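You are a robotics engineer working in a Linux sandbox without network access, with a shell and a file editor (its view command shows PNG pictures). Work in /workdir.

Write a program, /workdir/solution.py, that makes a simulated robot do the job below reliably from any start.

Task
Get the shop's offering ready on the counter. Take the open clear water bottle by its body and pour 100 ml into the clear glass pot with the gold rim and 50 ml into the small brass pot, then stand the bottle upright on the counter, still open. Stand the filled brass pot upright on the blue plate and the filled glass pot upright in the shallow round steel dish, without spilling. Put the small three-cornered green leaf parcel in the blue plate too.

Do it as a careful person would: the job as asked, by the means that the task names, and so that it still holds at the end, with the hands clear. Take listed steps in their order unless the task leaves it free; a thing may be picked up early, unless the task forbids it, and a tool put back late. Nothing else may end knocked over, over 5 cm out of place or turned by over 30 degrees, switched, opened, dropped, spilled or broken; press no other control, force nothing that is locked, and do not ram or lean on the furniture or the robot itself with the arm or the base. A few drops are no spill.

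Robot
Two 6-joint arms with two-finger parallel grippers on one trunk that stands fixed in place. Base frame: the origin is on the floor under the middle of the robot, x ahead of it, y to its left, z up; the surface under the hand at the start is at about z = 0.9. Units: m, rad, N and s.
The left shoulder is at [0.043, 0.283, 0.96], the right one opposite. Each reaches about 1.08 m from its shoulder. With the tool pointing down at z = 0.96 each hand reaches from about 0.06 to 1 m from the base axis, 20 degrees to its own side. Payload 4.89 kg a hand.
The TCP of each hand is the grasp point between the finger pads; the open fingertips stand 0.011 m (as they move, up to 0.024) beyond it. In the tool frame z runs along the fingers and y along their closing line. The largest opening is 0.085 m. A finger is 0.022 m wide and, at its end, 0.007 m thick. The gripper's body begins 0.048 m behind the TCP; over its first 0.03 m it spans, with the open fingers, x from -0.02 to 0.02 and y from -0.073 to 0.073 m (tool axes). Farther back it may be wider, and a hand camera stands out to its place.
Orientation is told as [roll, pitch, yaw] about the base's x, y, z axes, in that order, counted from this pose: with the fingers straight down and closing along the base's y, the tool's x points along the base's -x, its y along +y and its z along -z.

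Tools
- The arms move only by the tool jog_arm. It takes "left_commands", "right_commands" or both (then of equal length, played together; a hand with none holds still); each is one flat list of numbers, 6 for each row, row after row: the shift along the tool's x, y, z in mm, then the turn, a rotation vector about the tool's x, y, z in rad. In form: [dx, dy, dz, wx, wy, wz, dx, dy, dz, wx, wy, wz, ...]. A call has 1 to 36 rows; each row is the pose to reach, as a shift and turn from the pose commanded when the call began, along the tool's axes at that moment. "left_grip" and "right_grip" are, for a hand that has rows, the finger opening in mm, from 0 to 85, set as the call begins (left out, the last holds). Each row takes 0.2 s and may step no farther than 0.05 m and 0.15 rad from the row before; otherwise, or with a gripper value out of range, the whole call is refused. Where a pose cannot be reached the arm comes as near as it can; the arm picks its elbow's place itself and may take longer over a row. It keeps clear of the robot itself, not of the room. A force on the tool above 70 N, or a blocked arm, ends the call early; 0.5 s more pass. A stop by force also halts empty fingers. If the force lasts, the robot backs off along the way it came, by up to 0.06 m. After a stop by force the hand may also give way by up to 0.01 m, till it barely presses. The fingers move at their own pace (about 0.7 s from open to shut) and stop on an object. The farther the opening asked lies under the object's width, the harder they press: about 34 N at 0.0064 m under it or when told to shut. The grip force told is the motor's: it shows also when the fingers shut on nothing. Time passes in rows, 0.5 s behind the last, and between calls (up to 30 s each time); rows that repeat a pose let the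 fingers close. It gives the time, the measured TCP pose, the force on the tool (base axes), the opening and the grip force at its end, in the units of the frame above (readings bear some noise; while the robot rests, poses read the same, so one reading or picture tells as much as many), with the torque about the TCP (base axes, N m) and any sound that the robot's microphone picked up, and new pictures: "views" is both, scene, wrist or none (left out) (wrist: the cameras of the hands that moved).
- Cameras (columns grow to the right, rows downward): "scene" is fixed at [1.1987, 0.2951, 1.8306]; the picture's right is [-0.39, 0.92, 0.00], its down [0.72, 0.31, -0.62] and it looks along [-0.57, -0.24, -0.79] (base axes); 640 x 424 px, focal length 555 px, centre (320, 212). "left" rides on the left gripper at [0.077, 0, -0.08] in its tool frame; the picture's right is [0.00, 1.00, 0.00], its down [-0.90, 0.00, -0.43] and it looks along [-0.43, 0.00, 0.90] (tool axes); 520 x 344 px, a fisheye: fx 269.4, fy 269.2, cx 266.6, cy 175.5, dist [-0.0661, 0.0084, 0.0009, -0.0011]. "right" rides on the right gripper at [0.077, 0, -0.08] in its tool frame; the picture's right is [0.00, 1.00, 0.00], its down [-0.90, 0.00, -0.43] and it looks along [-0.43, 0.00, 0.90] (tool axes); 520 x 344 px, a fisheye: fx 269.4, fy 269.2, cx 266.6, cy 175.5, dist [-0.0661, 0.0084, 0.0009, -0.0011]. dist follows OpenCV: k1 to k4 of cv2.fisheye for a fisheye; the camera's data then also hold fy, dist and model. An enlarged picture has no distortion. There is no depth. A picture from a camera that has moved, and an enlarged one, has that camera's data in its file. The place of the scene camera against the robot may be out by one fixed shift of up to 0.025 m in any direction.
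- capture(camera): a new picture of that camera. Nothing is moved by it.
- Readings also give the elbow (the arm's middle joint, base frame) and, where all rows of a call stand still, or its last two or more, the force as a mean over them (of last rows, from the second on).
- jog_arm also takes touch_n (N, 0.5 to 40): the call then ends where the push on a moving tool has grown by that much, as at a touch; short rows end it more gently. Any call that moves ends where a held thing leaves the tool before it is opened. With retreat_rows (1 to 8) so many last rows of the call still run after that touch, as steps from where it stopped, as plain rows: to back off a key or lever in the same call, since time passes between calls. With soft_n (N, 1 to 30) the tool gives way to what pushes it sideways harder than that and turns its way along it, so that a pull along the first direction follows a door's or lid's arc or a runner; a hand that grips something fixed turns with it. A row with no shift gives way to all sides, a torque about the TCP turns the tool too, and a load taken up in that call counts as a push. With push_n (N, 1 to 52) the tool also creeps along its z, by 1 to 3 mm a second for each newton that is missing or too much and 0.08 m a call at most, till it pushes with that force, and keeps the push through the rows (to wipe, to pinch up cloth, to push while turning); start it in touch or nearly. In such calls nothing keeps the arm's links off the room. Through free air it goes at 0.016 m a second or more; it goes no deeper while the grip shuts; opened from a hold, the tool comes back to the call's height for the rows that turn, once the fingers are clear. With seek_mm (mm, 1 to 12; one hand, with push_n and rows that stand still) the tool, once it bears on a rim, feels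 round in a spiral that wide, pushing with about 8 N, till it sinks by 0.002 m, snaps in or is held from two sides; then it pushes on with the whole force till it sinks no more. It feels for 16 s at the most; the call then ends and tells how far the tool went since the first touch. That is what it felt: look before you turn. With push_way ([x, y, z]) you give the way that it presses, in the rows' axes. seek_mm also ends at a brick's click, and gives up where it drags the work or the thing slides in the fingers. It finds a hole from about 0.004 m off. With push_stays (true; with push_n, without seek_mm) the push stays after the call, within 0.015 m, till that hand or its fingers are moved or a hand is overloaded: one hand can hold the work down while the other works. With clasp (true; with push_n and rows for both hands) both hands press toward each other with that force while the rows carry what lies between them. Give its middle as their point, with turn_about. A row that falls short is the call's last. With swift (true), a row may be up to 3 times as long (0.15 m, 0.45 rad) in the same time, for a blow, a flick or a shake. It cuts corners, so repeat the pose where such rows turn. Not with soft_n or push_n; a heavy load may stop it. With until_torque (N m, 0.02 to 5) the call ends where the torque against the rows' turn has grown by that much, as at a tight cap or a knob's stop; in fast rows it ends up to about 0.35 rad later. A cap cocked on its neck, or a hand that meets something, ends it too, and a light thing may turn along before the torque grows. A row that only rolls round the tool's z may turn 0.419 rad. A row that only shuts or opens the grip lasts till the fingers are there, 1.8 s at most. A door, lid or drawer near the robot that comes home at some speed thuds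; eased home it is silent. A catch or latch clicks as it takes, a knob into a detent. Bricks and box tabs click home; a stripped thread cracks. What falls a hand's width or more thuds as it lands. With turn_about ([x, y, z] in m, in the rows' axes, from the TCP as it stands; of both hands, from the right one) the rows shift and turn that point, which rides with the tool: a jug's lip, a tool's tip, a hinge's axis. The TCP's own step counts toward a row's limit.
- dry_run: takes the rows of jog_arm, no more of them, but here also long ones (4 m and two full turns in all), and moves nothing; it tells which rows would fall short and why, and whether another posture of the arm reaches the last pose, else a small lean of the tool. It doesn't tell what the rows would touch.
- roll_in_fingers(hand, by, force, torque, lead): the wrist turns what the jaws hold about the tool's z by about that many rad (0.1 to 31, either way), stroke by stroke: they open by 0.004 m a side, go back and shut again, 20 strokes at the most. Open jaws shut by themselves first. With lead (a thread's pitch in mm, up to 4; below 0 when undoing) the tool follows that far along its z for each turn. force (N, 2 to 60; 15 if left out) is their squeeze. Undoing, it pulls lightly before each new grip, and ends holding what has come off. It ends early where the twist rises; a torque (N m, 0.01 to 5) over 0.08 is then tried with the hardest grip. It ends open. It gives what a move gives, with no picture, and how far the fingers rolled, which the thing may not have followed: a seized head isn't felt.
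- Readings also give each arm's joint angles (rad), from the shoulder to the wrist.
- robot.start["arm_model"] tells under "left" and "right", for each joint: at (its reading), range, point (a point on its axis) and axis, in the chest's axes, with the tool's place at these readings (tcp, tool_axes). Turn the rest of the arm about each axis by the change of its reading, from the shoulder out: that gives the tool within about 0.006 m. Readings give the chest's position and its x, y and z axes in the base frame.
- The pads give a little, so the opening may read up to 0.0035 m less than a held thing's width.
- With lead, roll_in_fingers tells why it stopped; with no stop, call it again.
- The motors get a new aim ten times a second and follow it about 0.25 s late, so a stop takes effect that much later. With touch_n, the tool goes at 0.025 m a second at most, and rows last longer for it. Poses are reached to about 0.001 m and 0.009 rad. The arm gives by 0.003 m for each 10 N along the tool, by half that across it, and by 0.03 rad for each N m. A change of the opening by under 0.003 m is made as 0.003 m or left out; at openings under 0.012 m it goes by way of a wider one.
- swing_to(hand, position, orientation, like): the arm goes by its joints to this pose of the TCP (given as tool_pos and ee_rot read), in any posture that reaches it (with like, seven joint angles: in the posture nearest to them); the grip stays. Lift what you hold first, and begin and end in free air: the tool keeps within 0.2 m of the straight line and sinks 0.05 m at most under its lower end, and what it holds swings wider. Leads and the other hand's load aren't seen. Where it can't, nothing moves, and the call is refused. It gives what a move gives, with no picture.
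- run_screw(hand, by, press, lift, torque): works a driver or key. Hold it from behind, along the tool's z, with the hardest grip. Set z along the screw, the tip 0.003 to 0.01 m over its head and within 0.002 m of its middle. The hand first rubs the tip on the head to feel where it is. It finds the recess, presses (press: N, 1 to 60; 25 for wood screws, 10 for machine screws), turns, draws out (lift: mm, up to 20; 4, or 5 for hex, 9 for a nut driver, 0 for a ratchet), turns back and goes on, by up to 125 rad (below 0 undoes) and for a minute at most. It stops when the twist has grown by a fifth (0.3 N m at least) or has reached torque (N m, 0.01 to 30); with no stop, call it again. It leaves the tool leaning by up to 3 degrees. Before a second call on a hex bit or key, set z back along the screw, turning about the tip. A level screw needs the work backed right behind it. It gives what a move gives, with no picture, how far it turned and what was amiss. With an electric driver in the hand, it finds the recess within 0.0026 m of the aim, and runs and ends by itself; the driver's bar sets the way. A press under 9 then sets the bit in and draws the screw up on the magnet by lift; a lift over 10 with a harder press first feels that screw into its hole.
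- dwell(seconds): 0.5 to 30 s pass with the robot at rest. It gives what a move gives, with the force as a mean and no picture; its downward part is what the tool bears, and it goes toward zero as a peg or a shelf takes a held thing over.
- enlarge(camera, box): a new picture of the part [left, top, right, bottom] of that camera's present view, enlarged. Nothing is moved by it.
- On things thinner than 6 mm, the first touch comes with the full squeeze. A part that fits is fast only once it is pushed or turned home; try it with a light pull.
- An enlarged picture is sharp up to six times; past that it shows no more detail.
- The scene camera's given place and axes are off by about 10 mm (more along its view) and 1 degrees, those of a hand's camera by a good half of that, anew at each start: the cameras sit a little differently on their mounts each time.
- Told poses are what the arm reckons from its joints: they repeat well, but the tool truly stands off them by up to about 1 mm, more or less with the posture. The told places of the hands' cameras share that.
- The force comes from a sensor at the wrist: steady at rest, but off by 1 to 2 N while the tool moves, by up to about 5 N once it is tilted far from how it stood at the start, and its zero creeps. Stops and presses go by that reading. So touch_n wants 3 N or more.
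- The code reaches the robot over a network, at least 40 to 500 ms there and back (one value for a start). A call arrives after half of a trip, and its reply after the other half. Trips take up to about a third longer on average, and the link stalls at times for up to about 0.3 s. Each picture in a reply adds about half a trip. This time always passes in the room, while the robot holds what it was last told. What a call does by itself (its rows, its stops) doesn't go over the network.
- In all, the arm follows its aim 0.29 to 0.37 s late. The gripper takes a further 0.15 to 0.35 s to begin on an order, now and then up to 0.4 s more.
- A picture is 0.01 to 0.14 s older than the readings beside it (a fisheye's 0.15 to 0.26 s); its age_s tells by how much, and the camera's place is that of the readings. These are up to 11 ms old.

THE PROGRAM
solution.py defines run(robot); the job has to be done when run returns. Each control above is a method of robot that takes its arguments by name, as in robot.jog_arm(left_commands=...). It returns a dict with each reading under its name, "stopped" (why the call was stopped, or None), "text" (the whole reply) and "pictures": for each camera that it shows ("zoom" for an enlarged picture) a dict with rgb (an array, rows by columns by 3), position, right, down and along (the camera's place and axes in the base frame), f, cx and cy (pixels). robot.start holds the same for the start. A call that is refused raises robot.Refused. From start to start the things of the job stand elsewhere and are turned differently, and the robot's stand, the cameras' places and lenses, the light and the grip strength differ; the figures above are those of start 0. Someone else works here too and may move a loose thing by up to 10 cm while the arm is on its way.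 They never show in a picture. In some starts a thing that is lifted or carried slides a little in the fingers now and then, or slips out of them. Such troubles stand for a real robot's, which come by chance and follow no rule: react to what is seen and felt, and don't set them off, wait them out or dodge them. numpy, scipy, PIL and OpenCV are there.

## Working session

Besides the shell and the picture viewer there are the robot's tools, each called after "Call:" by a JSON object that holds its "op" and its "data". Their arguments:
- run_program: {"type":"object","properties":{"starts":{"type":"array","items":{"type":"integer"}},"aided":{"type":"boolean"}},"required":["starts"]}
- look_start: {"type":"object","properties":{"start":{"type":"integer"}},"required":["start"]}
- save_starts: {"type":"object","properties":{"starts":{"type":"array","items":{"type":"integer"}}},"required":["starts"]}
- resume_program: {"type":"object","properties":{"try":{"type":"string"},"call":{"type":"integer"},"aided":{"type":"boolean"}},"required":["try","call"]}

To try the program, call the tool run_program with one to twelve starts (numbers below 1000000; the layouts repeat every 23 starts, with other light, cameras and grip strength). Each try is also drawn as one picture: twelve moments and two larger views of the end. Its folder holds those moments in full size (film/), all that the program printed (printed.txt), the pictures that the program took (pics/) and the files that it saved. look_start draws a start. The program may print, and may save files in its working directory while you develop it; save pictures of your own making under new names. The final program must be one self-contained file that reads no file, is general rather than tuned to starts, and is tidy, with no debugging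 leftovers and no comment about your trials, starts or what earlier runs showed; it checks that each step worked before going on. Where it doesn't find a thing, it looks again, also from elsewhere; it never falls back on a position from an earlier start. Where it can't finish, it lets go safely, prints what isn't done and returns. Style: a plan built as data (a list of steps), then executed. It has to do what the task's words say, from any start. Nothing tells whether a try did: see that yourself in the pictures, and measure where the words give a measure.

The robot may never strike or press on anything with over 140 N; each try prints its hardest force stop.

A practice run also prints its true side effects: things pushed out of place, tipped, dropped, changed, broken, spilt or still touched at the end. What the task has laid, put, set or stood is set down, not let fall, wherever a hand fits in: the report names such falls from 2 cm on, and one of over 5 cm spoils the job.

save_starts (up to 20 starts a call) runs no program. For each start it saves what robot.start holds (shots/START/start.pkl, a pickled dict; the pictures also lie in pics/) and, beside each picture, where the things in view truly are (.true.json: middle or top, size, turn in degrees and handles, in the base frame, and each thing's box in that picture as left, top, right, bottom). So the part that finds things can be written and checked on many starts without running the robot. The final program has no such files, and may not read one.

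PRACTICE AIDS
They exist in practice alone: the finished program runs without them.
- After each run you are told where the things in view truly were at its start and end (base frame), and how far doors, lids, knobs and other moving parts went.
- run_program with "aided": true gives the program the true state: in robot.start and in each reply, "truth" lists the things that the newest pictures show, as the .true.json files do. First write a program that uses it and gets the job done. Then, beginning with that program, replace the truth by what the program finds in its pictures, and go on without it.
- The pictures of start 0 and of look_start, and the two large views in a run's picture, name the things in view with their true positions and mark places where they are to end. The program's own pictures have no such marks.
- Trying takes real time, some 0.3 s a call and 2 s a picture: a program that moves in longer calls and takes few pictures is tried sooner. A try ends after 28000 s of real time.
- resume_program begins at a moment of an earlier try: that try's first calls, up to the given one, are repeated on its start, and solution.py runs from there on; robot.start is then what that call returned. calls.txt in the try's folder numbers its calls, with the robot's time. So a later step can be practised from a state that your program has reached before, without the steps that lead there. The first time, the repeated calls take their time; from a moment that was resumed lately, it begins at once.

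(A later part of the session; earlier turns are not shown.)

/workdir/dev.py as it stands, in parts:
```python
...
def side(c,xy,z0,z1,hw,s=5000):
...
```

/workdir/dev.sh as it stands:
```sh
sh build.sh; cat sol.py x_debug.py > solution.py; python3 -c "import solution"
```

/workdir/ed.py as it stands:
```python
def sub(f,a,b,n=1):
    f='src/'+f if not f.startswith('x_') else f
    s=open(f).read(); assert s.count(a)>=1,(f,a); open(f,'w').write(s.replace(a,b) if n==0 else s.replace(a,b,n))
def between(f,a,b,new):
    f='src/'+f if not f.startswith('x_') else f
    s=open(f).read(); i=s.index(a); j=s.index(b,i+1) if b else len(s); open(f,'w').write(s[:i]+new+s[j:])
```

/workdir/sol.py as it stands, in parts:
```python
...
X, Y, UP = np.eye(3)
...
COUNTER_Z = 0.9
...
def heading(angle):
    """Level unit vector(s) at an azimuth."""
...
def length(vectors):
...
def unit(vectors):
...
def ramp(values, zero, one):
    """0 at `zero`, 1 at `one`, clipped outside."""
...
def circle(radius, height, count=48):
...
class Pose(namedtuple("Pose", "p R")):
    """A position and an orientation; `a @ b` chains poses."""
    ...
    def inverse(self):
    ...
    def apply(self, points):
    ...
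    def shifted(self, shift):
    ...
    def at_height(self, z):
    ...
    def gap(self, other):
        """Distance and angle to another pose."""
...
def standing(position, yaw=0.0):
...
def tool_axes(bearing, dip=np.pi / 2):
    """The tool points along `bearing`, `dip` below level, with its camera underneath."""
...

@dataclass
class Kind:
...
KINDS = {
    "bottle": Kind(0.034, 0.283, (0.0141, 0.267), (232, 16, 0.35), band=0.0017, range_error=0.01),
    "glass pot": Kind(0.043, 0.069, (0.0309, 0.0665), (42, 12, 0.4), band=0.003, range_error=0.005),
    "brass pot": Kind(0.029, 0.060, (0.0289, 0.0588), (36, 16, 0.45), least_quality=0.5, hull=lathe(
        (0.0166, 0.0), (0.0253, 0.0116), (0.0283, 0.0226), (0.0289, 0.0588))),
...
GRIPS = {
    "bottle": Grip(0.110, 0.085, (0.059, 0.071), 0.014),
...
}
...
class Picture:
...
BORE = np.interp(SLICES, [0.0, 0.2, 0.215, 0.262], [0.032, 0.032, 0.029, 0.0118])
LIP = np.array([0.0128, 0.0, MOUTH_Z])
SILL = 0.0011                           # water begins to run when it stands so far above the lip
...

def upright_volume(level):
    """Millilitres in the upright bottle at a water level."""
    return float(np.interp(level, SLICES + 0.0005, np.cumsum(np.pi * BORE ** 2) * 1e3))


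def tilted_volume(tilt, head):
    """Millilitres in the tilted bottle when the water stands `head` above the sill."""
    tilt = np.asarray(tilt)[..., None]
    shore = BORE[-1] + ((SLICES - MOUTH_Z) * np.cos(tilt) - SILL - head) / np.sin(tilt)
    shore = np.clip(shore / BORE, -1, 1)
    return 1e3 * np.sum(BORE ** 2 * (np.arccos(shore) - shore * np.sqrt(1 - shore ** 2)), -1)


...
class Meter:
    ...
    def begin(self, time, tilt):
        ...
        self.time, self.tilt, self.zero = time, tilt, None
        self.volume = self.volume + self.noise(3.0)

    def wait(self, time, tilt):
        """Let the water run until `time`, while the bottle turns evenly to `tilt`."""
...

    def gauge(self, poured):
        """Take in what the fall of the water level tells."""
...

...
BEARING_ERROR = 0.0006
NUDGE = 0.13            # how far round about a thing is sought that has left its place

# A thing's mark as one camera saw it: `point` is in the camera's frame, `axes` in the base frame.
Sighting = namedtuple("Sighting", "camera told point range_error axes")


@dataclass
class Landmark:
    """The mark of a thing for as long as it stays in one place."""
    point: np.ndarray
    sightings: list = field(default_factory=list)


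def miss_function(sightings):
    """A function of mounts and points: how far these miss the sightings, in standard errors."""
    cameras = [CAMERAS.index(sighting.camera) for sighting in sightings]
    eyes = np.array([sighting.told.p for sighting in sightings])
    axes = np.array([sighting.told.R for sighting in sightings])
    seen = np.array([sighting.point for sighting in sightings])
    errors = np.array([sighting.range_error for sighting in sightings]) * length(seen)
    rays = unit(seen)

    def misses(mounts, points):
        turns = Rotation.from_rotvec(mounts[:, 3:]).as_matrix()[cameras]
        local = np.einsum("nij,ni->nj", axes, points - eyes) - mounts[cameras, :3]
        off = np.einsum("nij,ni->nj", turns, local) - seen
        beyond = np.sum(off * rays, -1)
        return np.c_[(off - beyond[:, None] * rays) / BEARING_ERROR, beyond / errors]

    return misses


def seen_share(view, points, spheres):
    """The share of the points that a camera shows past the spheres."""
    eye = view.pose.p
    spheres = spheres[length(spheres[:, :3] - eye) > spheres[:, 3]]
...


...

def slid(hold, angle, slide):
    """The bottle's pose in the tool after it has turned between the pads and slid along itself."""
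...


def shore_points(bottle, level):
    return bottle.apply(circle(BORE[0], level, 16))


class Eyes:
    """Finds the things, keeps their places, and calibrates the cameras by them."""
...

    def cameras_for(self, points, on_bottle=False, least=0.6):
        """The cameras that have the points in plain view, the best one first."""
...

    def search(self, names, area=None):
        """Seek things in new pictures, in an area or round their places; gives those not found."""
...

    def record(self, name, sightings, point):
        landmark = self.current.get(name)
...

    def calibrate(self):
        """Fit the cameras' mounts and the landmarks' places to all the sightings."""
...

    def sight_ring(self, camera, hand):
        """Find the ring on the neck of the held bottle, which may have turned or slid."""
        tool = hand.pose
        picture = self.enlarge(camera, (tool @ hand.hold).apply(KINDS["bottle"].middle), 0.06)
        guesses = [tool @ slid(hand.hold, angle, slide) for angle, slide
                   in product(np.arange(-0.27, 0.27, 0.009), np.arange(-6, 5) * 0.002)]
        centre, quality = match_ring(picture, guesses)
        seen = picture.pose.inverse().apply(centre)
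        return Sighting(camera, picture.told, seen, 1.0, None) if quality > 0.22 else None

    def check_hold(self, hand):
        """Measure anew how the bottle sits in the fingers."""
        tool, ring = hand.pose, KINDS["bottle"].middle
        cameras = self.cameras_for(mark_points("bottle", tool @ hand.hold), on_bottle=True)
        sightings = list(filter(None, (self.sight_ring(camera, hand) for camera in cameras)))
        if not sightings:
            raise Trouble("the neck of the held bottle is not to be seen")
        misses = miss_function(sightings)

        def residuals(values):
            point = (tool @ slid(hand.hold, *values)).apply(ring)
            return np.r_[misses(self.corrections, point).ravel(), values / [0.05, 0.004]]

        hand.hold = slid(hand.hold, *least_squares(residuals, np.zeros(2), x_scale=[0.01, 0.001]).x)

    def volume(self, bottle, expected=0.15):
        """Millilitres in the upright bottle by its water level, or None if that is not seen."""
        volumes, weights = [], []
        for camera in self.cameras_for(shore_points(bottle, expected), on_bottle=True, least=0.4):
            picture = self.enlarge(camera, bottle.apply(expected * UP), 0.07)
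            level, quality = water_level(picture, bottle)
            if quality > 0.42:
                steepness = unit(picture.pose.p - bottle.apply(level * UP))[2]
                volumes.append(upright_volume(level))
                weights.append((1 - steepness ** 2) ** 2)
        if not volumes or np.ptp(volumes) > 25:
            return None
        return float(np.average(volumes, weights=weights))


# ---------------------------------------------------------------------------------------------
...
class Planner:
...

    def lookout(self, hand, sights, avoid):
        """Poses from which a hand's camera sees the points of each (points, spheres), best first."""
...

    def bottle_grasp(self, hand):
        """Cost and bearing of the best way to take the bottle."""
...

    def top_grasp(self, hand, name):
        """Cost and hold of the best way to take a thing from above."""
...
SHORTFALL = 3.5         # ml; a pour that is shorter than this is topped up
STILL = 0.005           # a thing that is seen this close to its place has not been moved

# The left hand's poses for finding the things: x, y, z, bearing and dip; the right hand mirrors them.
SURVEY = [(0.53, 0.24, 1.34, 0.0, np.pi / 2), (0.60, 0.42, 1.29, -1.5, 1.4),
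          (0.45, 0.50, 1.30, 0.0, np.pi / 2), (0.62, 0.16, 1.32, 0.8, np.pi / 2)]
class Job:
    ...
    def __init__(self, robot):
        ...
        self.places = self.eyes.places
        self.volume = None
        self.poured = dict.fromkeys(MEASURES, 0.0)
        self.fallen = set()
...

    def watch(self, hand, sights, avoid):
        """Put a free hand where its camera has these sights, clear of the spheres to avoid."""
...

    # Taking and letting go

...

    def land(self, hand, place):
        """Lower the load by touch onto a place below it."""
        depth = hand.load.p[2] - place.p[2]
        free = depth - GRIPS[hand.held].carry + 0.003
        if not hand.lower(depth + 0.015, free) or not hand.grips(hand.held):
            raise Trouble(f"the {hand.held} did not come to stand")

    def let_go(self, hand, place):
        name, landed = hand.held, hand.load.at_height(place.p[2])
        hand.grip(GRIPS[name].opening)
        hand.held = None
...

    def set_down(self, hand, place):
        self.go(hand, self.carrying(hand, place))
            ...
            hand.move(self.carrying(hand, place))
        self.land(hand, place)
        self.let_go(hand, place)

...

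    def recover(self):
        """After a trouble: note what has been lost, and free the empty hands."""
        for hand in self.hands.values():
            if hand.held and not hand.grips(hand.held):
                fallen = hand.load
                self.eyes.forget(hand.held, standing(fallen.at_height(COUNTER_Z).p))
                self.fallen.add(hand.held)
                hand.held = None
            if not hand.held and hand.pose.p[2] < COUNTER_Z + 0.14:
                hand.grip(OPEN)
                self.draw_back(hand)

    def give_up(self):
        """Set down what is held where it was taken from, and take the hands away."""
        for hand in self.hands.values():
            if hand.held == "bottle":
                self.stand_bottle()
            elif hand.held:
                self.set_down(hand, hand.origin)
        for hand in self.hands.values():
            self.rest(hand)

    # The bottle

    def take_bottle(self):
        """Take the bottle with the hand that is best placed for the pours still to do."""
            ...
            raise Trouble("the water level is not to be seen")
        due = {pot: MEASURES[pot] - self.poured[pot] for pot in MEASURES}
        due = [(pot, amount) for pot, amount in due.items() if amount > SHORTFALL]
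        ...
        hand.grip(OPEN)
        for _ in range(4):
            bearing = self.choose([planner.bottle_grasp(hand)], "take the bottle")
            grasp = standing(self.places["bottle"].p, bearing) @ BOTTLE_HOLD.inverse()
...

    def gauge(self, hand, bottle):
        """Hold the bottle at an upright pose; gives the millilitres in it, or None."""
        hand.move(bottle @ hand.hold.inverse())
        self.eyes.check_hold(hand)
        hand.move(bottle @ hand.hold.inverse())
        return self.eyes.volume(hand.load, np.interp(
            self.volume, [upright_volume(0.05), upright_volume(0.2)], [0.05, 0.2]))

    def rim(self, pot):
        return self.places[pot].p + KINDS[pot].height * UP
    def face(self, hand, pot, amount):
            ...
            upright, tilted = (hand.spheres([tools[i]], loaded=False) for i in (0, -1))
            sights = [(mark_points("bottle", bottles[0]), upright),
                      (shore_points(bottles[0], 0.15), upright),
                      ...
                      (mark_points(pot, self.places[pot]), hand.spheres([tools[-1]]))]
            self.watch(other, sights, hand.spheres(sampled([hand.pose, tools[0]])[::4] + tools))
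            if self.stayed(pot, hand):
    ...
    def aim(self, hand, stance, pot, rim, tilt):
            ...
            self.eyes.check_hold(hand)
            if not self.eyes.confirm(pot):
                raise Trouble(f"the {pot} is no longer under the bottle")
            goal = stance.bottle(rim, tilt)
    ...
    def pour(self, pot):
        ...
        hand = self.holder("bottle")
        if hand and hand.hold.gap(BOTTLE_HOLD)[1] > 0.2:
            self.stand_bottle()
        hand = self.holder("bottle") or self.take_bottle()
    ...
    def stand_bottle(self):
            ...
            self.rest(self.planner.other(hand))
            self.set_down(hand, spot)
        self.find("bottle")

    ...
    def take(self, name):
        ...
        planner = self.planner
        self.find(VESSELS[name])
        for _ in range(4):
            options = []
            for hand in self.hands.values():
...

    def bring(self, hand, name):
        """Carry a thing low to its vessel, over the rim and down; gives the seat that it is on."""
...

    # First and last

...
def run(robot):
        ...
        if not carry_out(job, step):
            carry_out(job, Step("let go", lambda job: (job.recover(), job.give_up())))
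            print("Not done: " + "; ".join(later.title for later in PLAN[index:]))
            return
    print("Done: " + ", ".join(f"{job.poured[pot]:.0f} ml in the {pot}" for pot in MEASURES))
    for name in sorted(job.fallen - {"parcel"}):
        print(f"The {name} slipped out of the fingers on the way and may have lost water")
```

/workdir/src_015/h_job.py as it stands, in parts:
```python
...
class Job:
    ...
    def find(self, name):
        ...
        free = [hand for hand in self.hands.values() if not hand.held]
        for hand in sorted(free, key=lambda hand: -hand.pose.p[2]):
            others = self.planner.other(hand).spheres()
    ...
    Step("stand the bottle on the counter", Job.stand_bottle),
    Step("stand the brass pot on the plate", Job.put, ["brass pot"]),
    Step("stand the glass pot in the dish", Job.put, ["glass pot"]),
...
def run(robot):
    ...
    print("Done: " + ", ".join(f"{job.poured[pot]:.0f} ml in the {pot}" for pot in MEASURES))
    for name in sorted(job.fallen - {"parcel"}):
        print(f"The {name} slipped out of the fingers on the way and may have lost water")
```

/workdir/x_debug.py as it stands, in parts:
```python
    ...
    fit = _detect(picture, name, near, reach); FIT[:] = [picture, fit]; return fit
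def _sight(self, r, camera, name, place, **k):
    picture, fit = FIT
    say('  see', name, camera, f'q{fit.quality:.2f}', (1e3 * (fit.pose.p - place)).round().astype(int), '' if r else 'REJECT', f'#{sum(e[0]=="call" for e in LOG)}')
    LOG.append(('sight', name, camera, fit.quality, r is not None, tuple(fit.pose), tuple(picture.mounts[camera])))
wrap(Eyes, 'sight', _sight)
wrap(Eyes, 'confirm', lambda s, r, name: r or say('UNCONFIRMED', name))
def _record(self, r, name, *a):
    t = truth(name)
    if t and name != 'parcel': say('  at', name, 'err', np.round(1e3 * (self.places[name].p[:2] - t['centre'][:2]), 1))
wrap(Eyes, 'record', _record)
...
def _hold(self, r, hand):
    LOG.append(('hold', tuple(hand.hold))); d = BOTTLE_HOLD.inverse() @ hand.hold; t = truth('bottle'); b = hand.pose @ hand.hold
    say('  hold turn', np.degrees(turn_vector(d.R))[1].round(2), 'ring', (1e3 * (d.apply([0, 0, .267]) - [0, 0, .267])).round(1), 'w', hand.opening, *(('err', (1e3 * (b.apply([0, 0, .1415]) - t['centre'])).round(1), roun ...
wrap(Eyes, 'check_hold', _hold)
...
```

View /workdir/view/b.png

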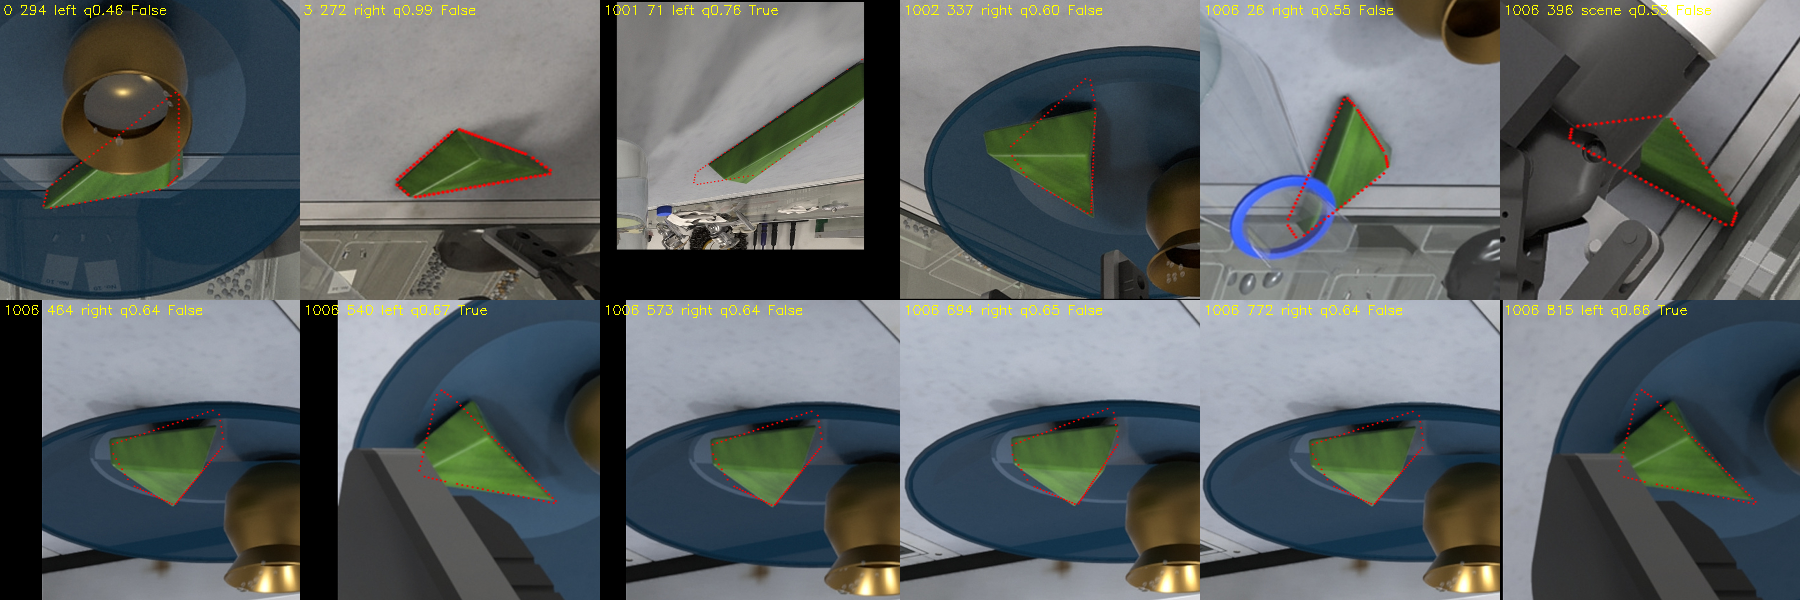

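```bash
cd /workdir && python3 - <<'EOF'
from ed import *
F='f_eyes.py'
between(F,'NUDGE = ','@dataclass','''NUDGE = 0.13            # how far round about a thing is sought that has left its place
GLIMPSE = 0.38          # the quality of fit that is enough for a thing at its known place

# A thing's mark as one camera saw it: `point` is in the camera's frame, `place` in the base frame.
Sighting = namedtuple("Sighting", "camera told point range_error quality place")


class Target(namedtuple("Target", "points steepness")):
    """Points to be seen, by a camera that looks down on them with a sine of `steepness` or more."""

    def share(self, view, spheres):
        """The share of the points that a camera shows past the spheres."""
        eye = view.pose.p
        spheres = spheres[length(spheres[:, :3] - eye) > spheres[:, 3]]
        rays, centres = self.points - eye, spheres[:, :3] - eye
        along = np.clip(rays @ centres.T / length(rays)[:, None] ** 2, 0, 1)
        clear = np.all(length(along[..., None] * rays[:, None] - centres) > spheres[:, 3], 1)
        steep = -unit(rays.mean(0))[2] > self.steepness
        return steep * np.mean(clear & view.shows(self.points, border=6))


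def mark_target(name, place):
    return Target(place.apply(circle(*KINDS[name].mark, 16)), 0.1 if name == "bottle" else 0.4)


def neck_target(bottle):
    """The ring of the held bottle, which tells as much from any side."""
    return Target(mark_target("bottle", bottle).points, -1.0)


def shore_target(bottle, volume):
    return Target(bottle.apply(circle(BORE[0], upright_level(volume), 16)), 0.1)


''')
between(F,'def seen_share(','def slid(','')
between(F,'def shore_points(','class Eyes','')
between(F,'    def cameras_for(','    def search(','''    def cameras_for(self, target, on_bottle=False, least=0.25):
        """The cameras that have a target in view, the best one first."""
        spheres = self.blockers(on_bottle)
        views = {camera: self.view(camera) for camera in CAMERAS}
        shares = {camera: target.share(view, spheres) for camera, view in views.items()}
        return sorted((camera for camera in shares if shares[camera] >= least), key=lambda camera:
                      length(views[camera].pose.p - target.points[0]) / shares[camera] ** 4)

    def sight(self, camera, name, spot):
        """Look closely for a thing at a spot; gives a sighting or None."""
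        kind = KINDS[name]
        reach = 0.012 + self.tolerance
        picture = self.enlarge(camera, spot + kind.middle, kind.radius + reach + 0.005)
        fit = detect(picture, name, spot, reach)
        eye, mark = picture.pose.p, fit.pose.apply(kind.middle)
        point = eye + (mark - eye) * (spot[2] + kind.mark[1] - eye[2]) / (mark - eye)[2]
        place = Pose(point - kind.middle, fit.pose.R)
        slack = 2 * self.tolerance + 4 * kind.range_error * length(point - eye)
        if fit.quality < GLIMPSE or length(mark - point) > slack or length(place.p - spot) > 0.06:
            return None
        seen = picture.pose.inverse().apply(mark)
        return Sighting(camera, picture.told, seen, kind.range_error, fit.quality, place)

    def look(self, name, elsewhere=None, most=2):
        """Look for a thing with up to `most` cameras; tells whether it was seen.

        At its known place, a glimpse of a part of it will do.
        """
        spot = self.places[name].p if elsewhere is None else elsewhere
        plain, glimpsed = [], False
        for camera in self.cameras_for(mark_target(name, standing(spot)), name == "bottle"):
            sighting = self.sight(camera, name, spot) if len(plain) < most else None
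            if sighting and sighting.quality >= KINDS[name].least_quality:
                plain.append(sighting)
            elif sighting and elsewhere is None:
                glimpsed |= length(sighting.place.p - spot) < 0.008
        if plain:
            self.record(name, sorted(plain, key=lambda sighting: -sighting.quality))
        return bool(plain) or glimpsed

''')
between(F,'    def record(','    def calibrate(','''    def record(self, name, sightings):
        landmark = self.current.get(name)
        staying = []
        if landmark:
            misses = miss_function(sightings)(self.corrections, landmark.point)
            staying = [sighting for sighting, miss in zip(sightings, misses)
                       if length(miss[:3]) * BEARING_ERROR < self.tolerance]
        if not staying:
            landmark = self.current[name] = Landmark(sightings[0].place.apply(KINDS[name].middle))
            self.landmarks.append(landmark)
        sightings = staying or sightings
        landmark.sightings += [new for new in sightings if all(
            length(new.told.p - old.told.p) > 0.01 for old in landmark.sightings)]
        self.places[name] = sightings[0].place
        self.calibrate()

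''')
between(F,'    def sight_ring(',None,'''    def sight_ring(self, camera, hand):
        """Find the ring on the neck of the held bottle, which may have turned or slid."""
        tool = hand.pose
        picture = self.enlarge(camera, hand.load.apply(KINDS["bottle"].middle - 0.01 * UP), 0.065)
        guesses = [tool @ slid(hand.hold, angle, slide) for angle, slide
                   in product(np.arange(-0.27, 0.27, 0.009), np.arange(-0.04, 0.017, 0.002))]
        centre, quality = match_ring(picture, guesses)
        seen = picture.pose.inverse().apply(centre)
        return Sighting(camera, picture.told, seen, 1.0, quality, None) if quality > 0.22 else None

    def check_hold(self, hand):
        """Measure anew how the bottle sits in the fingers; gives the error of its height."""
        tool, ring = hand.pose, KINDS["bottle"].middle
        cameras = self.cameras_for(neck_target(hand.load), on_bottle=True)
        sightings = list(filter(None, (self.sight_ring(camera, hand) for camera in cameras)))
        if not sightings:
            raise Trouble("the neck of the held bottle is not to be seen")
        misses = miss_function(sightings)

        def residuals(values):
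            point = (tool @ slid(hand.hold, *values)).apply(ring)
            return np.r_[misses(self.corrections, point).ravel(), values / [0.05, 0.008]]

        fit = least_squares(residuals, np.zeros(2), x_scale=[0.01, 0.001])
        hand.hold = slid(hand.hold, *fit.x)
        return np.sqrt(np.linalg.inv(fit.jac.T @ fit.jac)[1, 1])

    def volume(self, bottle, expected):
        """Millilitres in the upright bottle by its water level, or None if that is not seen."""
        volumes, weights = [], []
        shore = shore_target(bottle, expected)
        for camera in self.cameras_for(shore, on_bottle=True):
            picture = self.enlarge(camera, shore.points.mean(0), 0.07)
            level, quality = water_level(picture, bottle)
            if quality > 0.42:
                steepness = unit(picture.pose.p - bottle.apply(level * UP))[2]
                volumes.append(upright_volume(level))
                weights.append((1 - steepness ** 2) ** 2)
        if not volumes or np.ptp(volumes) > 25:
            return None
        return float(np.average(volumes, weights=weights))
''')
# ---- water
between('e_water.py','def upright_volume(','def tilted_volume','''def upright_volume(level):
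    """Millilitres in the upright bottle at a water level."""
    return float(np.interp(level, SLICES + 0.0005, FILLS))


def upright_level(volume):
    return float(np.interp(volume, FILLS, SLICES + 0.0005))


''')
sub('e_water.py','LIP = np.array','FILLS = np.cumsum(np.pi * BORE ** 2) * 1e3\nLIP = np.array')
sub('e_water.py','''        self.volume = self.volume + self.noise(3.0)
''','''        self.volume = self.volume + self.noise(3.0)
        self.poured = np.mean(self.poured) + self.noise(min(np.std(self.poured), LEVEL_ERROR))
''')
# ---- planner
between('g_planner.py','    def lookout(','    def bottle_grasp','''    def lookout(self, hand, sights, avoid, best_dip):
        """Poses, best first, from which a hand's camera sees each target past its spheres."""
        points = np.concatenate([target.points for target, _ in sights])
        centre = (points.min(0) + points.max(0)) / 2
        scene = unit(self.eyes.view("scene").pose.p - centre)
        poses, costs = [], []
        for bearing, dip, distance in product(BEARINGS, (0.4, 0.6, 0.9, 1.2), (0.36, 0.48, 0.6)):
            ray = np.cos(dip) * heading(bearing) - np.sin(dip) * UP
            axes = tool_axes(bearing, dip + 0.25)
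            pose = Pose(centre - distance * ray - axes @ self.eyes.rides[hand.side].p, axes)
            poses.append(pose)
            costs.append(2 * distance + 1.5 * abs(dip - best_dip) + abs(ray @ scene)
                         + 0.5 * length(pose.p - hand.pose.p) + 4 * ramp(pose.p[2], 1.12, 1.0))
        costs = costs + self.costs(hand, [[pose] for pose in poses], avoid=avoid)
        for i in np.flatnonzero(costs < NO_WAY):
            view, own = self.eyes.view(hand.side, poses[i]), hand.spheres([poses[i]])
            costs[i] += sum(8 * (1 - target.share(view, np.r_[spheres, own]))
                            for target, spheres in sights)
        return [poses[i] for i in np.argsort(costs)[:4] if costs[i] < NO_WAY]

''')
sub('g_planner.py','''    def top_grasp(''','''    def gate(self, hand, vessel, axes):
        """The free place nearest to a vessel on the load's way to it; None if it is there."""
        centre, start = self.places[vessel].p, hand.origin.at_height(COUNTER_Z).p
        least = KINDS[vessel].radius + KINDS[hand.held].radius + 0.012
        for distance in np.arange(least, length(start - centre) - 0.03, 0.01):
            gate = Pose(centre + distance * unit(start - centre), axes)
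            tool = gate @ hand.hold.inverse()
            if self.room(hand, [tool], opening=GRIPS[hand.held].opening)[0][0] > 0.005:
                return gate
        return None

    def top_grasp(''')
# ---- job
J='h_job.py'
sub(J,'''STILL = 0.005           # a thing that is seen this close to its place has not been moved
''','''STILL = 0.005           # a thing that is seen this close to its place has not been moved
RIM_GAP = 0.016         # under a load that crosses a rim; it may slide a little on the way
USUAL_FILL = 480.0      # ml; where the water level is first looked for
''')
sub(J,'''        self.volume = None
''','''        self.volume = USUAL_FILL
        self.levels = []            # ml in the bottle, each time it was seen standing
''')
between(J,'    def watch(','    # Taking and letting go','''    def watch(self, hand, sights, avoid, dip=0.4):
        """Put a free hand where its camera has these sights, clear of the spheres to avoid."""
        for pose in self.planner.lookout(hand, sights, avoid, dip):
            corners = self.planner.route(hand, pose)
            if corners:
                return hand.move(*corners)
        self.rest(hand)

    def observe(self, hand, target, on_bottle):
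        """Turn a free hand's camera on one target."""
        sights = [(target, self.eyes.blockers(on_bottle, but=hand))]
        self.watch(hand, sights, self.planner.other(hand).spheres(), 0.5 if on_bottle else 0.9)

    def find(self, name):
        """See where a thing is now: at its place, round about, from elsewhere, or anywhere."""
        eyes = self.eyes
        if eyes.look(name) or not eyes.search([name]):
            return
        free = [hand for hand in self.hands.values() if not hand.held]
        for hand in sorted(free, key=lambda hand: length(hand.pose.p - self.places[name].p)):
            self.observe(hand, mark_target(name, self.places[name]), name == "bottle")
            if eyes.look(name) or not eyes.search([name]) or not eyes.search([name], WORK_AREA):
                return
        raise Trouble(f"the {name} is not to be found")

    def stayed(self, name, hand, within=STILL):
        """Look at a thing; tells whether it and the hand are still as they were planned for."""
        place, tool = self.places[name], hand.pose
        self.find(name)
        distance, angle = place.gap(self.places[name])
        return distance < within and angle < 0.15 and tool.gap(hand.pose)[0] < STILL

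    def glance(self, start, goal):
        """Look again at the things along a way, as far as they are in plain view."""
        for name, place in list(self.places.items()):
            near = segment_gap(place.p, start * [1, 1, 0] + place.p[2] * UP,
                               goal * [1, 1, 0] + place.p[2] * UP) < 0.2 + KINDS[name].radius
            if (near and self.eyes.cameras_for(mark_target(name, place), name == "bottle", 0.6)
                    and not self.eyes.look(name, most=1)):
                self.eyes.search([name])

''')
between(J,'    def land(','    def let_go','''    def land(self, hand, place):
        """Lower the load by touch onto a place below it; gives how far it has slid down."""
        depth = hand.load.p[2] - place.p[2]
        if not hand.lower(depth + 0.015, depth - 0.008) or not hand.grips(hand.held):
            raise Trouble(f"the {hand.held} did not come to stand")
        slide = hand.load.p[2] - place.p[2]
        hand.hold = hand.pose.inverse() @ hand.load.at_height(place.p[2])
        return slide

''')
between(J,'    def let_go','    def set_down','''    def let_go(self, hand):
        name, landed = hand.held, hand.load
        hand.grip(GRIPS[name].opening)
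        hand.held = None
        self.eyes.forget(name, landed)
        self.draw_back(hand)

''')
sub(J,'''        self.land(hand, place)
        self.let_go(hand, place)''','''        self.land(hand, place)
        self.let_go(hand)''')
between(J,'    def recover(','    # The bottle','''    def recover(self):
        """After a trouble: note what has been lost, put down all but the bottle, free the hands."""
        for hand in self.hands.values():
            if hand.held and not hand.grips(hand.held):
                self.eyes.forget(hand.held, standing(hand.load.at_height(COUNTER_Z).p))
                self.fallen.add(hand.held)
                hand.held = None
            if hand.held in VESSELS:
                self.set_down(hand, hand.origin)
            elif not hand.held and hand.pose.p[2] < COUNTER_Z + 0.14:
                hand.grip(OPEN)
                self.draw_back(hand)

    def give_up(self):
        """Set down what is held and take the hands away."""
        self.recover()
        if self.holder("bottle"):
            self.stand_bottle()
        for hand in self.hands.values():
            self.rest(hand)

''')
between(J,'    def take_bottle(','        due = {pot','''    def read_level(self):
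        """Find the standing bottle and see how much it holds."""
        self.find("bottle")
        bottle = self.places["bottle"]
        volume = self.eyes.volume(bottle, self.volume)
        if volume is None:
            hand = self.hands["left" if bottle.p[1] > 0 else "right"]
            self.observe(hand, shore_target(bottle, self.volume), on_bottle=True)
            volume = self.eyes.volume(bottle, self.volume)
        if volume is None:
            raise Trouble("the water level is not to be seen")
        self.volume = volume
        self.levels.append(volume)

    def take_bottle(self):
        """Take the bottle with the hand that is best placed for the pours still to do."""
        planner = self.planner
        self.read_level()
''')
between(J,'    def gauge(','    def rim(','''    def gauge(self, hand, bottle):
        """Hold the bottle at an upright pose; gives the millilitres in it, or None."""
        hand.move(bottle @ hand.hold.inverse())
        error = self.eyes.check_hold(hand)
        hand.move(bottle @ hand.hold.inverse())
        return self.eyes.volume(hand.load, self.volume) if error < 0.0012 else None

''')
between(J,'            sights = [(mark_points','            self.watch(other','''            sights = [(neck_target(bottles[0]), upright),
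                      (shore_target(bottles[0], self.volume - amount / 2), upright),
                      (neck_target(bottles[-1]), tilted),
                      (mark_target(pot, self.places[pot]), hand.spheres([tools[-1]]))]
''')
sub(J,'''            if not self.eyes.confirm(pot):
''','''            if not self.eyes.look(pot, most=1) or length(self.rim(pot) - rim) > 0.006:
''')
sub(J,'''        if hand and hand.hold.gap(BOTTLE_HOLD)[1] > 0.2:
            self.stand_bottle()''','''        if hand and np.any(np.greater(hand.hold.gap(BOTTLE_HOLD), (0.045, 0.2))):
            self.stand_bottle()''')
sub(J,'''            self.set_down(hand, spot)
        self.find("bottle")''','''            self.set_down(hand, spot)
        self.read_level()''')
sub(J,'''        self.find(VESSELS[name])
        for _ in range(4):
            options''','''        for _ in range(4):
            options''')
between(J,'    def bring(','    # First and last','''    def seat(self, hand):
        name = hand.held
        return self.choose([self.planner.seat(hand, name, hand.hold, VESSELS[name])],
                           f"set the {name} down")

    def bring(self, hand):
        """Carry a load low to the side of its vessel and stand it there; tells if it sits well."""
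        name, vessel = hand.held, VESSELS[hand.held]
        self.glance(hand.load.p, self.places[vessel].p)
        gate = self.planner.gate(hand, vessel, self.seat(hand).R)
        if gate is None:
            return True
        self.go(hand, self.carrying(hand, gate))
        slide = self.land(hand, gate)
        hand.origin = gate
        return self.stayed(vessel, hand, 0.02) and slide < GRIPS[name].carry - 0.005

    def lift_in(self, hand):
        """Lift a load over the rim of its vessel and stand it inside."""
        vessel = VESSELS[hand.held]
        for _ in range(3):
            seat = self.seat(hand)
            above = seat.at_height(COUNTER_Z + KINDS[vessel].height + RIM_GAP)
            self.go(hand, above @ hand.hold.inverse())
            hold = hand.hold
            self.land(hand, seat)
            if self.stayed(vessel, hand, 0.01):
                return
            hand.hold = hold
        raise Trouble(f"the {vessel} does not stay in its place")

    def is_put(self, name):
        vessel = VESSELS[name]
        self.find(name)
        self.find(vessel)
        return self.planner.lies_in(name, vessel, 0.02 if vessel == "dish" else 0.07)

    def put(self, name):
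        """Get a thing into its vessel. If it has slid on the way, it is taken anew."""
        for _ in range(4):
            if self.is_put(name):
                return
            hand = self.take(name)
            if self.bring(hand):
                self.lift_in(hand)
            self.let_go(hand)
        raise Trouble(f"the {name} is not in the {VESSELS[name]}")

''')
sub(J,'''Step("let go", lambda job: (job.recover(), job.give_up()))''','''Step("let go", Job.give_up)''')
sub(J,'''    print("Done: " + ", ".join(f"{job.poured[pot]:.0f} ml in the {pot}" for pot in MEASURES))
''','''    amounts = ", ".join(f"{job.poured[pot]:.0f} ml in the {pot}" for pot in MEASURES)
    print(f"Done: {amounts}; the bottle holds {job.levels[0] - job.levels[-1]:.0f} ml less")
''')
# ---- debug wrapper
between('x_debug.py','def _sight(','def _record','''def _sight(self, r, camera, name, place, **k):
    picture, fit = FIT
    say('  see', name, camera, f'q{fit.quality:.2f}', (1e3 * ((r.place if r else fit.pose).p - place)).round().astype(int), ('' if r.quality >= KINDS[name].least_quality else 'GLIMPSE') if r else 'REJECT', f'#{sum(e[0]=="call" for e in LOG)}')
    LOG.append(('sight', name, camera, fit.quality, r is not None, tuple(fit.pose), tuple(picture.mounts[camera])))
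wrap(Eyes, 'sight', _sight)
wrap(Eyes, 'look', lambda s, r, name, *a, **k: r or a or say('UNSEEN', name))
wrap(Job, 'land', lambda s, r, hand, place: say('LANDED', hand.held, f'slide {1e3*r:.1f}'))
wrap(Job, 'stayed', lambda s, r, name, *a: r or say('MOVED', name, s.places[name].p.round(3)))
''')
sub('x_debug.py',"'w', hand.opening,","'w', hand.opening, f'sd {1e3*r:.1f}',")
EOF
sh dev.sh; python3 -m pyflakes sol.py 2>&1 | head; cat t22.py
```

```text
python3.13: No module named pyflakes
# kinematic dry run of the whole plan with perfect eyes: python3 t22.py first last [shake]
import sys,json,glob,pickle,time
import sol
from sol import *
N={'water bottle':'bottle','glass pot':'glass pot','brass pot':'brass pot','blue plate':'plate','parts dish':'dish','leaf parcel':'parcel'}
class Fake:
    class Refused(Exception): pass
    def __init__(s,st): s.start=st; s.t=0; s.job=None; s.j5=[]; s.lift={}
    def dry_run(s,**k): return {'text':'every row is in reach'}
    def dwell(s,seconds): return {'left_mean force':[0,0,0],'right_mean force':[0,0,0]}
    def jog_arm(s,**k):
        side='left' if 'left_commands' in k else 'right'; h=s.job.hands[side]; rows=np.reshape(k[side+'_commands'],(-1,6))
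        st=np.diff(np.r_[np.zeros((1,6)),rows],axis=0); assert len(rows)<=36 and length(st[:,:3]).max()<50 and length(st[:,3:]).max()<.15,st
        ps=[h.pose@Pose(r[:3]/1e3,turn(r[3:])) for r in rows]; p=ps[-1]; o={'stopped':None}
        j=arm_model(side,[h.pose]+ps)[0]; s.j5.append(np.abs(np.diff(j,axis=0)).max()/.2)
        if 'touch_n' in k and h.held: p=h.pose.shifted((.9-h.load.p[2])*UP); o['stopped']='touch'
        if h.held and h.tilt<.3: s.lift[h.held]=max(s.lift.get(h.held,0),round((h.load.p[2]-.9)*1e3))
        s.t+=.2*len(rows)+.5; o.update({'time':s.t,side+'_tool_pos':list(p.p),side+'_ee_rot':list(Rotation.from_matrix(p.R@TOOL_DOWN.T).as_euler('xyz'))})
        if side+'_grip' in k:
            w=k[side+'_grip']/1e3
            if w==0: w=GRIPS[min(GRIPS,key=lambda n:length((s.job.places[n].p-p.p)[:2]))].width
            o[side+'_grip_width']=w
        return o
def layout(k,shake):
    t=json.load(open(glob.glob(f'shots/{k%23}/pics/*scene.true.json')[0])); t=t['things'] if isinstance(t,dict) else t; P={}
    for x in t:
        if x['name'] in N: P[N[x['name']]]=standing(x['centre'][:2]+[.9],np.radians(x['yaw']) if 'parcel' in x['name'] else 0)
        if x['name']=='counter top': P['cap']=standing([x['top'][0]-.053,x['top'][1]-.1,.9])
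    rng=np.random.default_rng(k); moved=''
    while shake:
        n=rng.choice(list(N.values())); q=P[n].shifted(rng.uniform(.03,.1)*heading(rng.uniform(0,7)))
        if all(length(q.p-P[m].p)>KINDS[n].radius+KINDS[m].radius+.01 for m in P if m!=n) and .5<q.p[0]<.79: P[n]=q; moved=n; break
    return P,moved
def trial(k,shake):
    st=pickle.load(open(f'shots/{k%23}/start.pkl','rb')); r=Fake(st); job=r.job=Job(r); e=job.eyes; P,moved=layout(k,shake); job.places.update(P); job.planner.mark_counter(); notes=[]
    V=[np.random.default_rng(k).uniform(400,620)]
    e.look=lambda *a,**k:True; e.confirm=lambda n:True; e.search=lambda *a:[]; e.check_hold=lambda h:None; e.volume=lambda *a:V[0]
    def meter_out(hand,stance,rim,meter,wanted):
        job.tilt(hand,stance,rim,brim_tilt(V[0]-wanted-50)); meter.poured+=wanted; meter.volume-=wanted; V[0]-=wanted
        notes.append(f'{hand.side[0]}{np.degrees(wrapped(stance.bearing)):.0f},{np.degrees(stance.roll):.0f},{stance.rise*1e3:.0f}')
    job.meter_out=meter_out; sol.print=lambda *a:notes.append('!'+str(a[0])); t0=time.process_time()
    for side,h in job.hands.items(): h.move(rest_pose(side))
    ok=all(carry_out(job,step) for step in PLAN[1:])
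    return f'{k:3} {moved:9} {"ok" if ok else "FAIL"} t{r.t:4.0f} cpu{time.process_time()-t0:3.0f} jrate {max(r.j5):.1f} lift {list(r.lift.values())} '+' '.join(notes)[:330]
if __name__=='__main__':
    from multiprocessing import Pool
    for l in Pool().starmap(trial,[(k,len(sys.argv)>3) for k in range(int(sys.argv[1]),int(sys.argv[2]))],1): print(l)
```

```bash
cd /workdir && python3 - <<'EOF'
from ed import *
J='h_job.py'
sub(J,'key=lambda hand: length(hand.pose.p - self.places[name].p)):','key=lambda hand: -hand.pose.p[2]):')
sub(J,'''        self.levels = []            # ml in the bottle, each time it was seen standing
''','''        self.first_volume = None
''')
between(J,'    def read_level(','        due = {pot','''    def read_level(self):
        """Find the standing bottle; gives the millilitres in it, or None."""
        self.find("bottle")
        bottle = self.places["bottle"]
        volume = self.eyes.volume(bottle, self.volume)
        if volume is None:
            hand = self.hands["left" if bottle.p[1] > 0 else "right"]
            self.observe(hand, shore_target(bottle, self.volume), on_bottle=True)
            volume = self.eyes.volume(bottle, self.volume)
        return volume

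    def take_bottle(self):
        """Take the bottle with the hand that is best placed for the pours still to do."""
        planner = self.planner
        volume = self.read_level()
        if volume is None:
            raise Trouble("the water level is not to be seen")
        self.volume, self.first_volume = volume, self.first_volume or volume
''')
sub(J,'''            self.set_down(hand, spot)
        self.read_level()''','''            self.set_down(hand, spot)
        self.find("bottle")

    def take_stock(self):
        """Tell what has been poured, and what the standing bottle has lost in all."""
        print("Poured: " + ", ".join(f"{self.poured[pot]:.0f} ml into the {pot}" for pot in MEASURES))
        volume = self.read_level()
        if volume:
            print(f"The bottle holds {self.first_volume - volume:.0f} ml less than before")''')
between(J,'    amounts = ", ".join','    for name in sorted(job.fallen','''    print("Done")
''')
sub(J,'''    Step("stand the brass pot on the plate"''','''    Step("measure what is left in the bottle", Job.take_stock),
    Step("stand the brass pot on the plate"''')
s=open('t22.py').read()
s=s.replace("w=GRIPS[min(GRIPS,key=lambda n:length((s.job.places[n].p-p.p)[:2]))].width","w=np.mean(GRIPS[min(GRIPS,key=lambda n:length((s.job.places[n].p-p.p)[:2]))].widths)").replace("e.check_hold=lambda h:None","e.check_hold=lambda h:0")
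s=s.replace("p=h.pose.shifted((.9-h.load.p[2])*UP)","p=h.pose.shifted(((.904 if h.load.p[2]>.93 else .9)-h.load.p[2])*UP)").replace("sol.print=lambda *a:notes.append('!'+str(a[0]))","sol.print=lambda *a:str(a[0])[:4] in ('Pour','The ') or notes.append('!'+str(a[0]))")
open('t22.py','w').write(s)
EOF
sh dev.sh; nproc; time python3 t22.py 0 23; python3 t20.py | tail -3
```

```text
2
  0           ok t 177 cpu  4 jrate 1.3 lift [14, 43, 39, 43] r-15,90,0 r15,90,0
  1           ok t 184 cpu  5 jrate 1.4 lift [44, 43, 39, 43] r0,90,0 r30,90,0
  2           ok t 179 cpu  4 jrate 1.7 lift [14, 43, 39, 43] r-15,90,0 r15,90,0
  3           ok t 180 cpu  5 jrate 1.4 lift [14, 43, 39, 43] r-15,90,0 r30,90,0
  4           ok t 177 cpu  4 jrate 1.5 lift [14, 43, 39, 43] r-15,90,0 r30,90,0
  5           ok t 175 cpu  5 jrate 1.5 lift [44, 43, 39, 43] l-15,-90,0 l-15,-90,0
  6           ok t 178 cpu  4 jrate 1.5 lift [14, 43, 39, 43] r-15,90,0 r45,90,0
  7           ok t 173 cpu  4 jrate 1.3 lift [14, 43, 39, 43] l-45,-90,0 l0,-90,0
  8           ok t 172 cpu  4 jrate 1.5 lift [14, 43, 39, 43] r0,90,0 r45,90,0
  9           ok t 189 cpu  6 jrate 1.2 lift [44, 43, 39, 43] r15,90,0 r15,90,0
 10           ok t 184 cpu  4 jrate 1.4 lift [14, 43, 39, 43] r0,90,0 r15,90,0
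 11           ok t 175 cpu  5 jrate 1.5 lift [14, 43, 39, 43] r-15,90,0 r30,90,0
 12           ok t 179 cpu  3 jrate 1.3 lift [14, 43, 39, 43] l-45,-90,0 l-15,-90,0
 13           ok t 179 cpu  4 jrate 1.5 lift [14, 43, 39, 43] r0,90,0 r30,90,0
 14           ok t 176 cpu  5 jrate 1.5 lift [14, 43, 39, 43] r-15,90,0 r30,90,0
 15           ok t 182 cpu  4 jrate 1.3 lift [44, 43, 39, 43] l-45,-90,0 l0,-90,0
 16           ok t 176 cpu  5 jrate 1.6 lift [14, 43, 39, 43] r-15,90,0 r30,90,0
 17           ok t 180 cpu  3 jrate 1.4 lift [14, 43, 39, 43] r0,90,0 r30,90,0
 18           ok t 178 cpu  5 jrate 1.2 lift [14, 43, 39, 43] l-30,-82,0 l-30,-90,0
 19           ok t 180 cpu  4 jrate 1.5 lift [14, 43, 39, 43] l-15,-90,0 l-15,-90,0
 20           ok t 172 cpu  6 jrate 1.3 lift [14, 43, 39, 43] l-15,-90,0 l0,-90,18
 21           ok t 173 cpu  5 jrate 1.2 lift [14, 43, 39, 43] r15,90,0 r15,90,0
 22           ok t 175 cpu  5 jrate 1.4 lift [14, 43, 39, 43] r0,90,0 r15,90,0
100 err mean -0.5 sd 2.9 range -5.4 10.7 topups [60 59  1] maxq 12.0 20.0 calls 28.0 est sd 1.6
50 err mean -0.3 sd 2.9 range -5.4 9.3 topups [74 43  3] maxq 11.0 18.0 calls 17.0 est sd 1.5
real	0m54.863s
user	1m39.233s
sys	0m3.970s
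```

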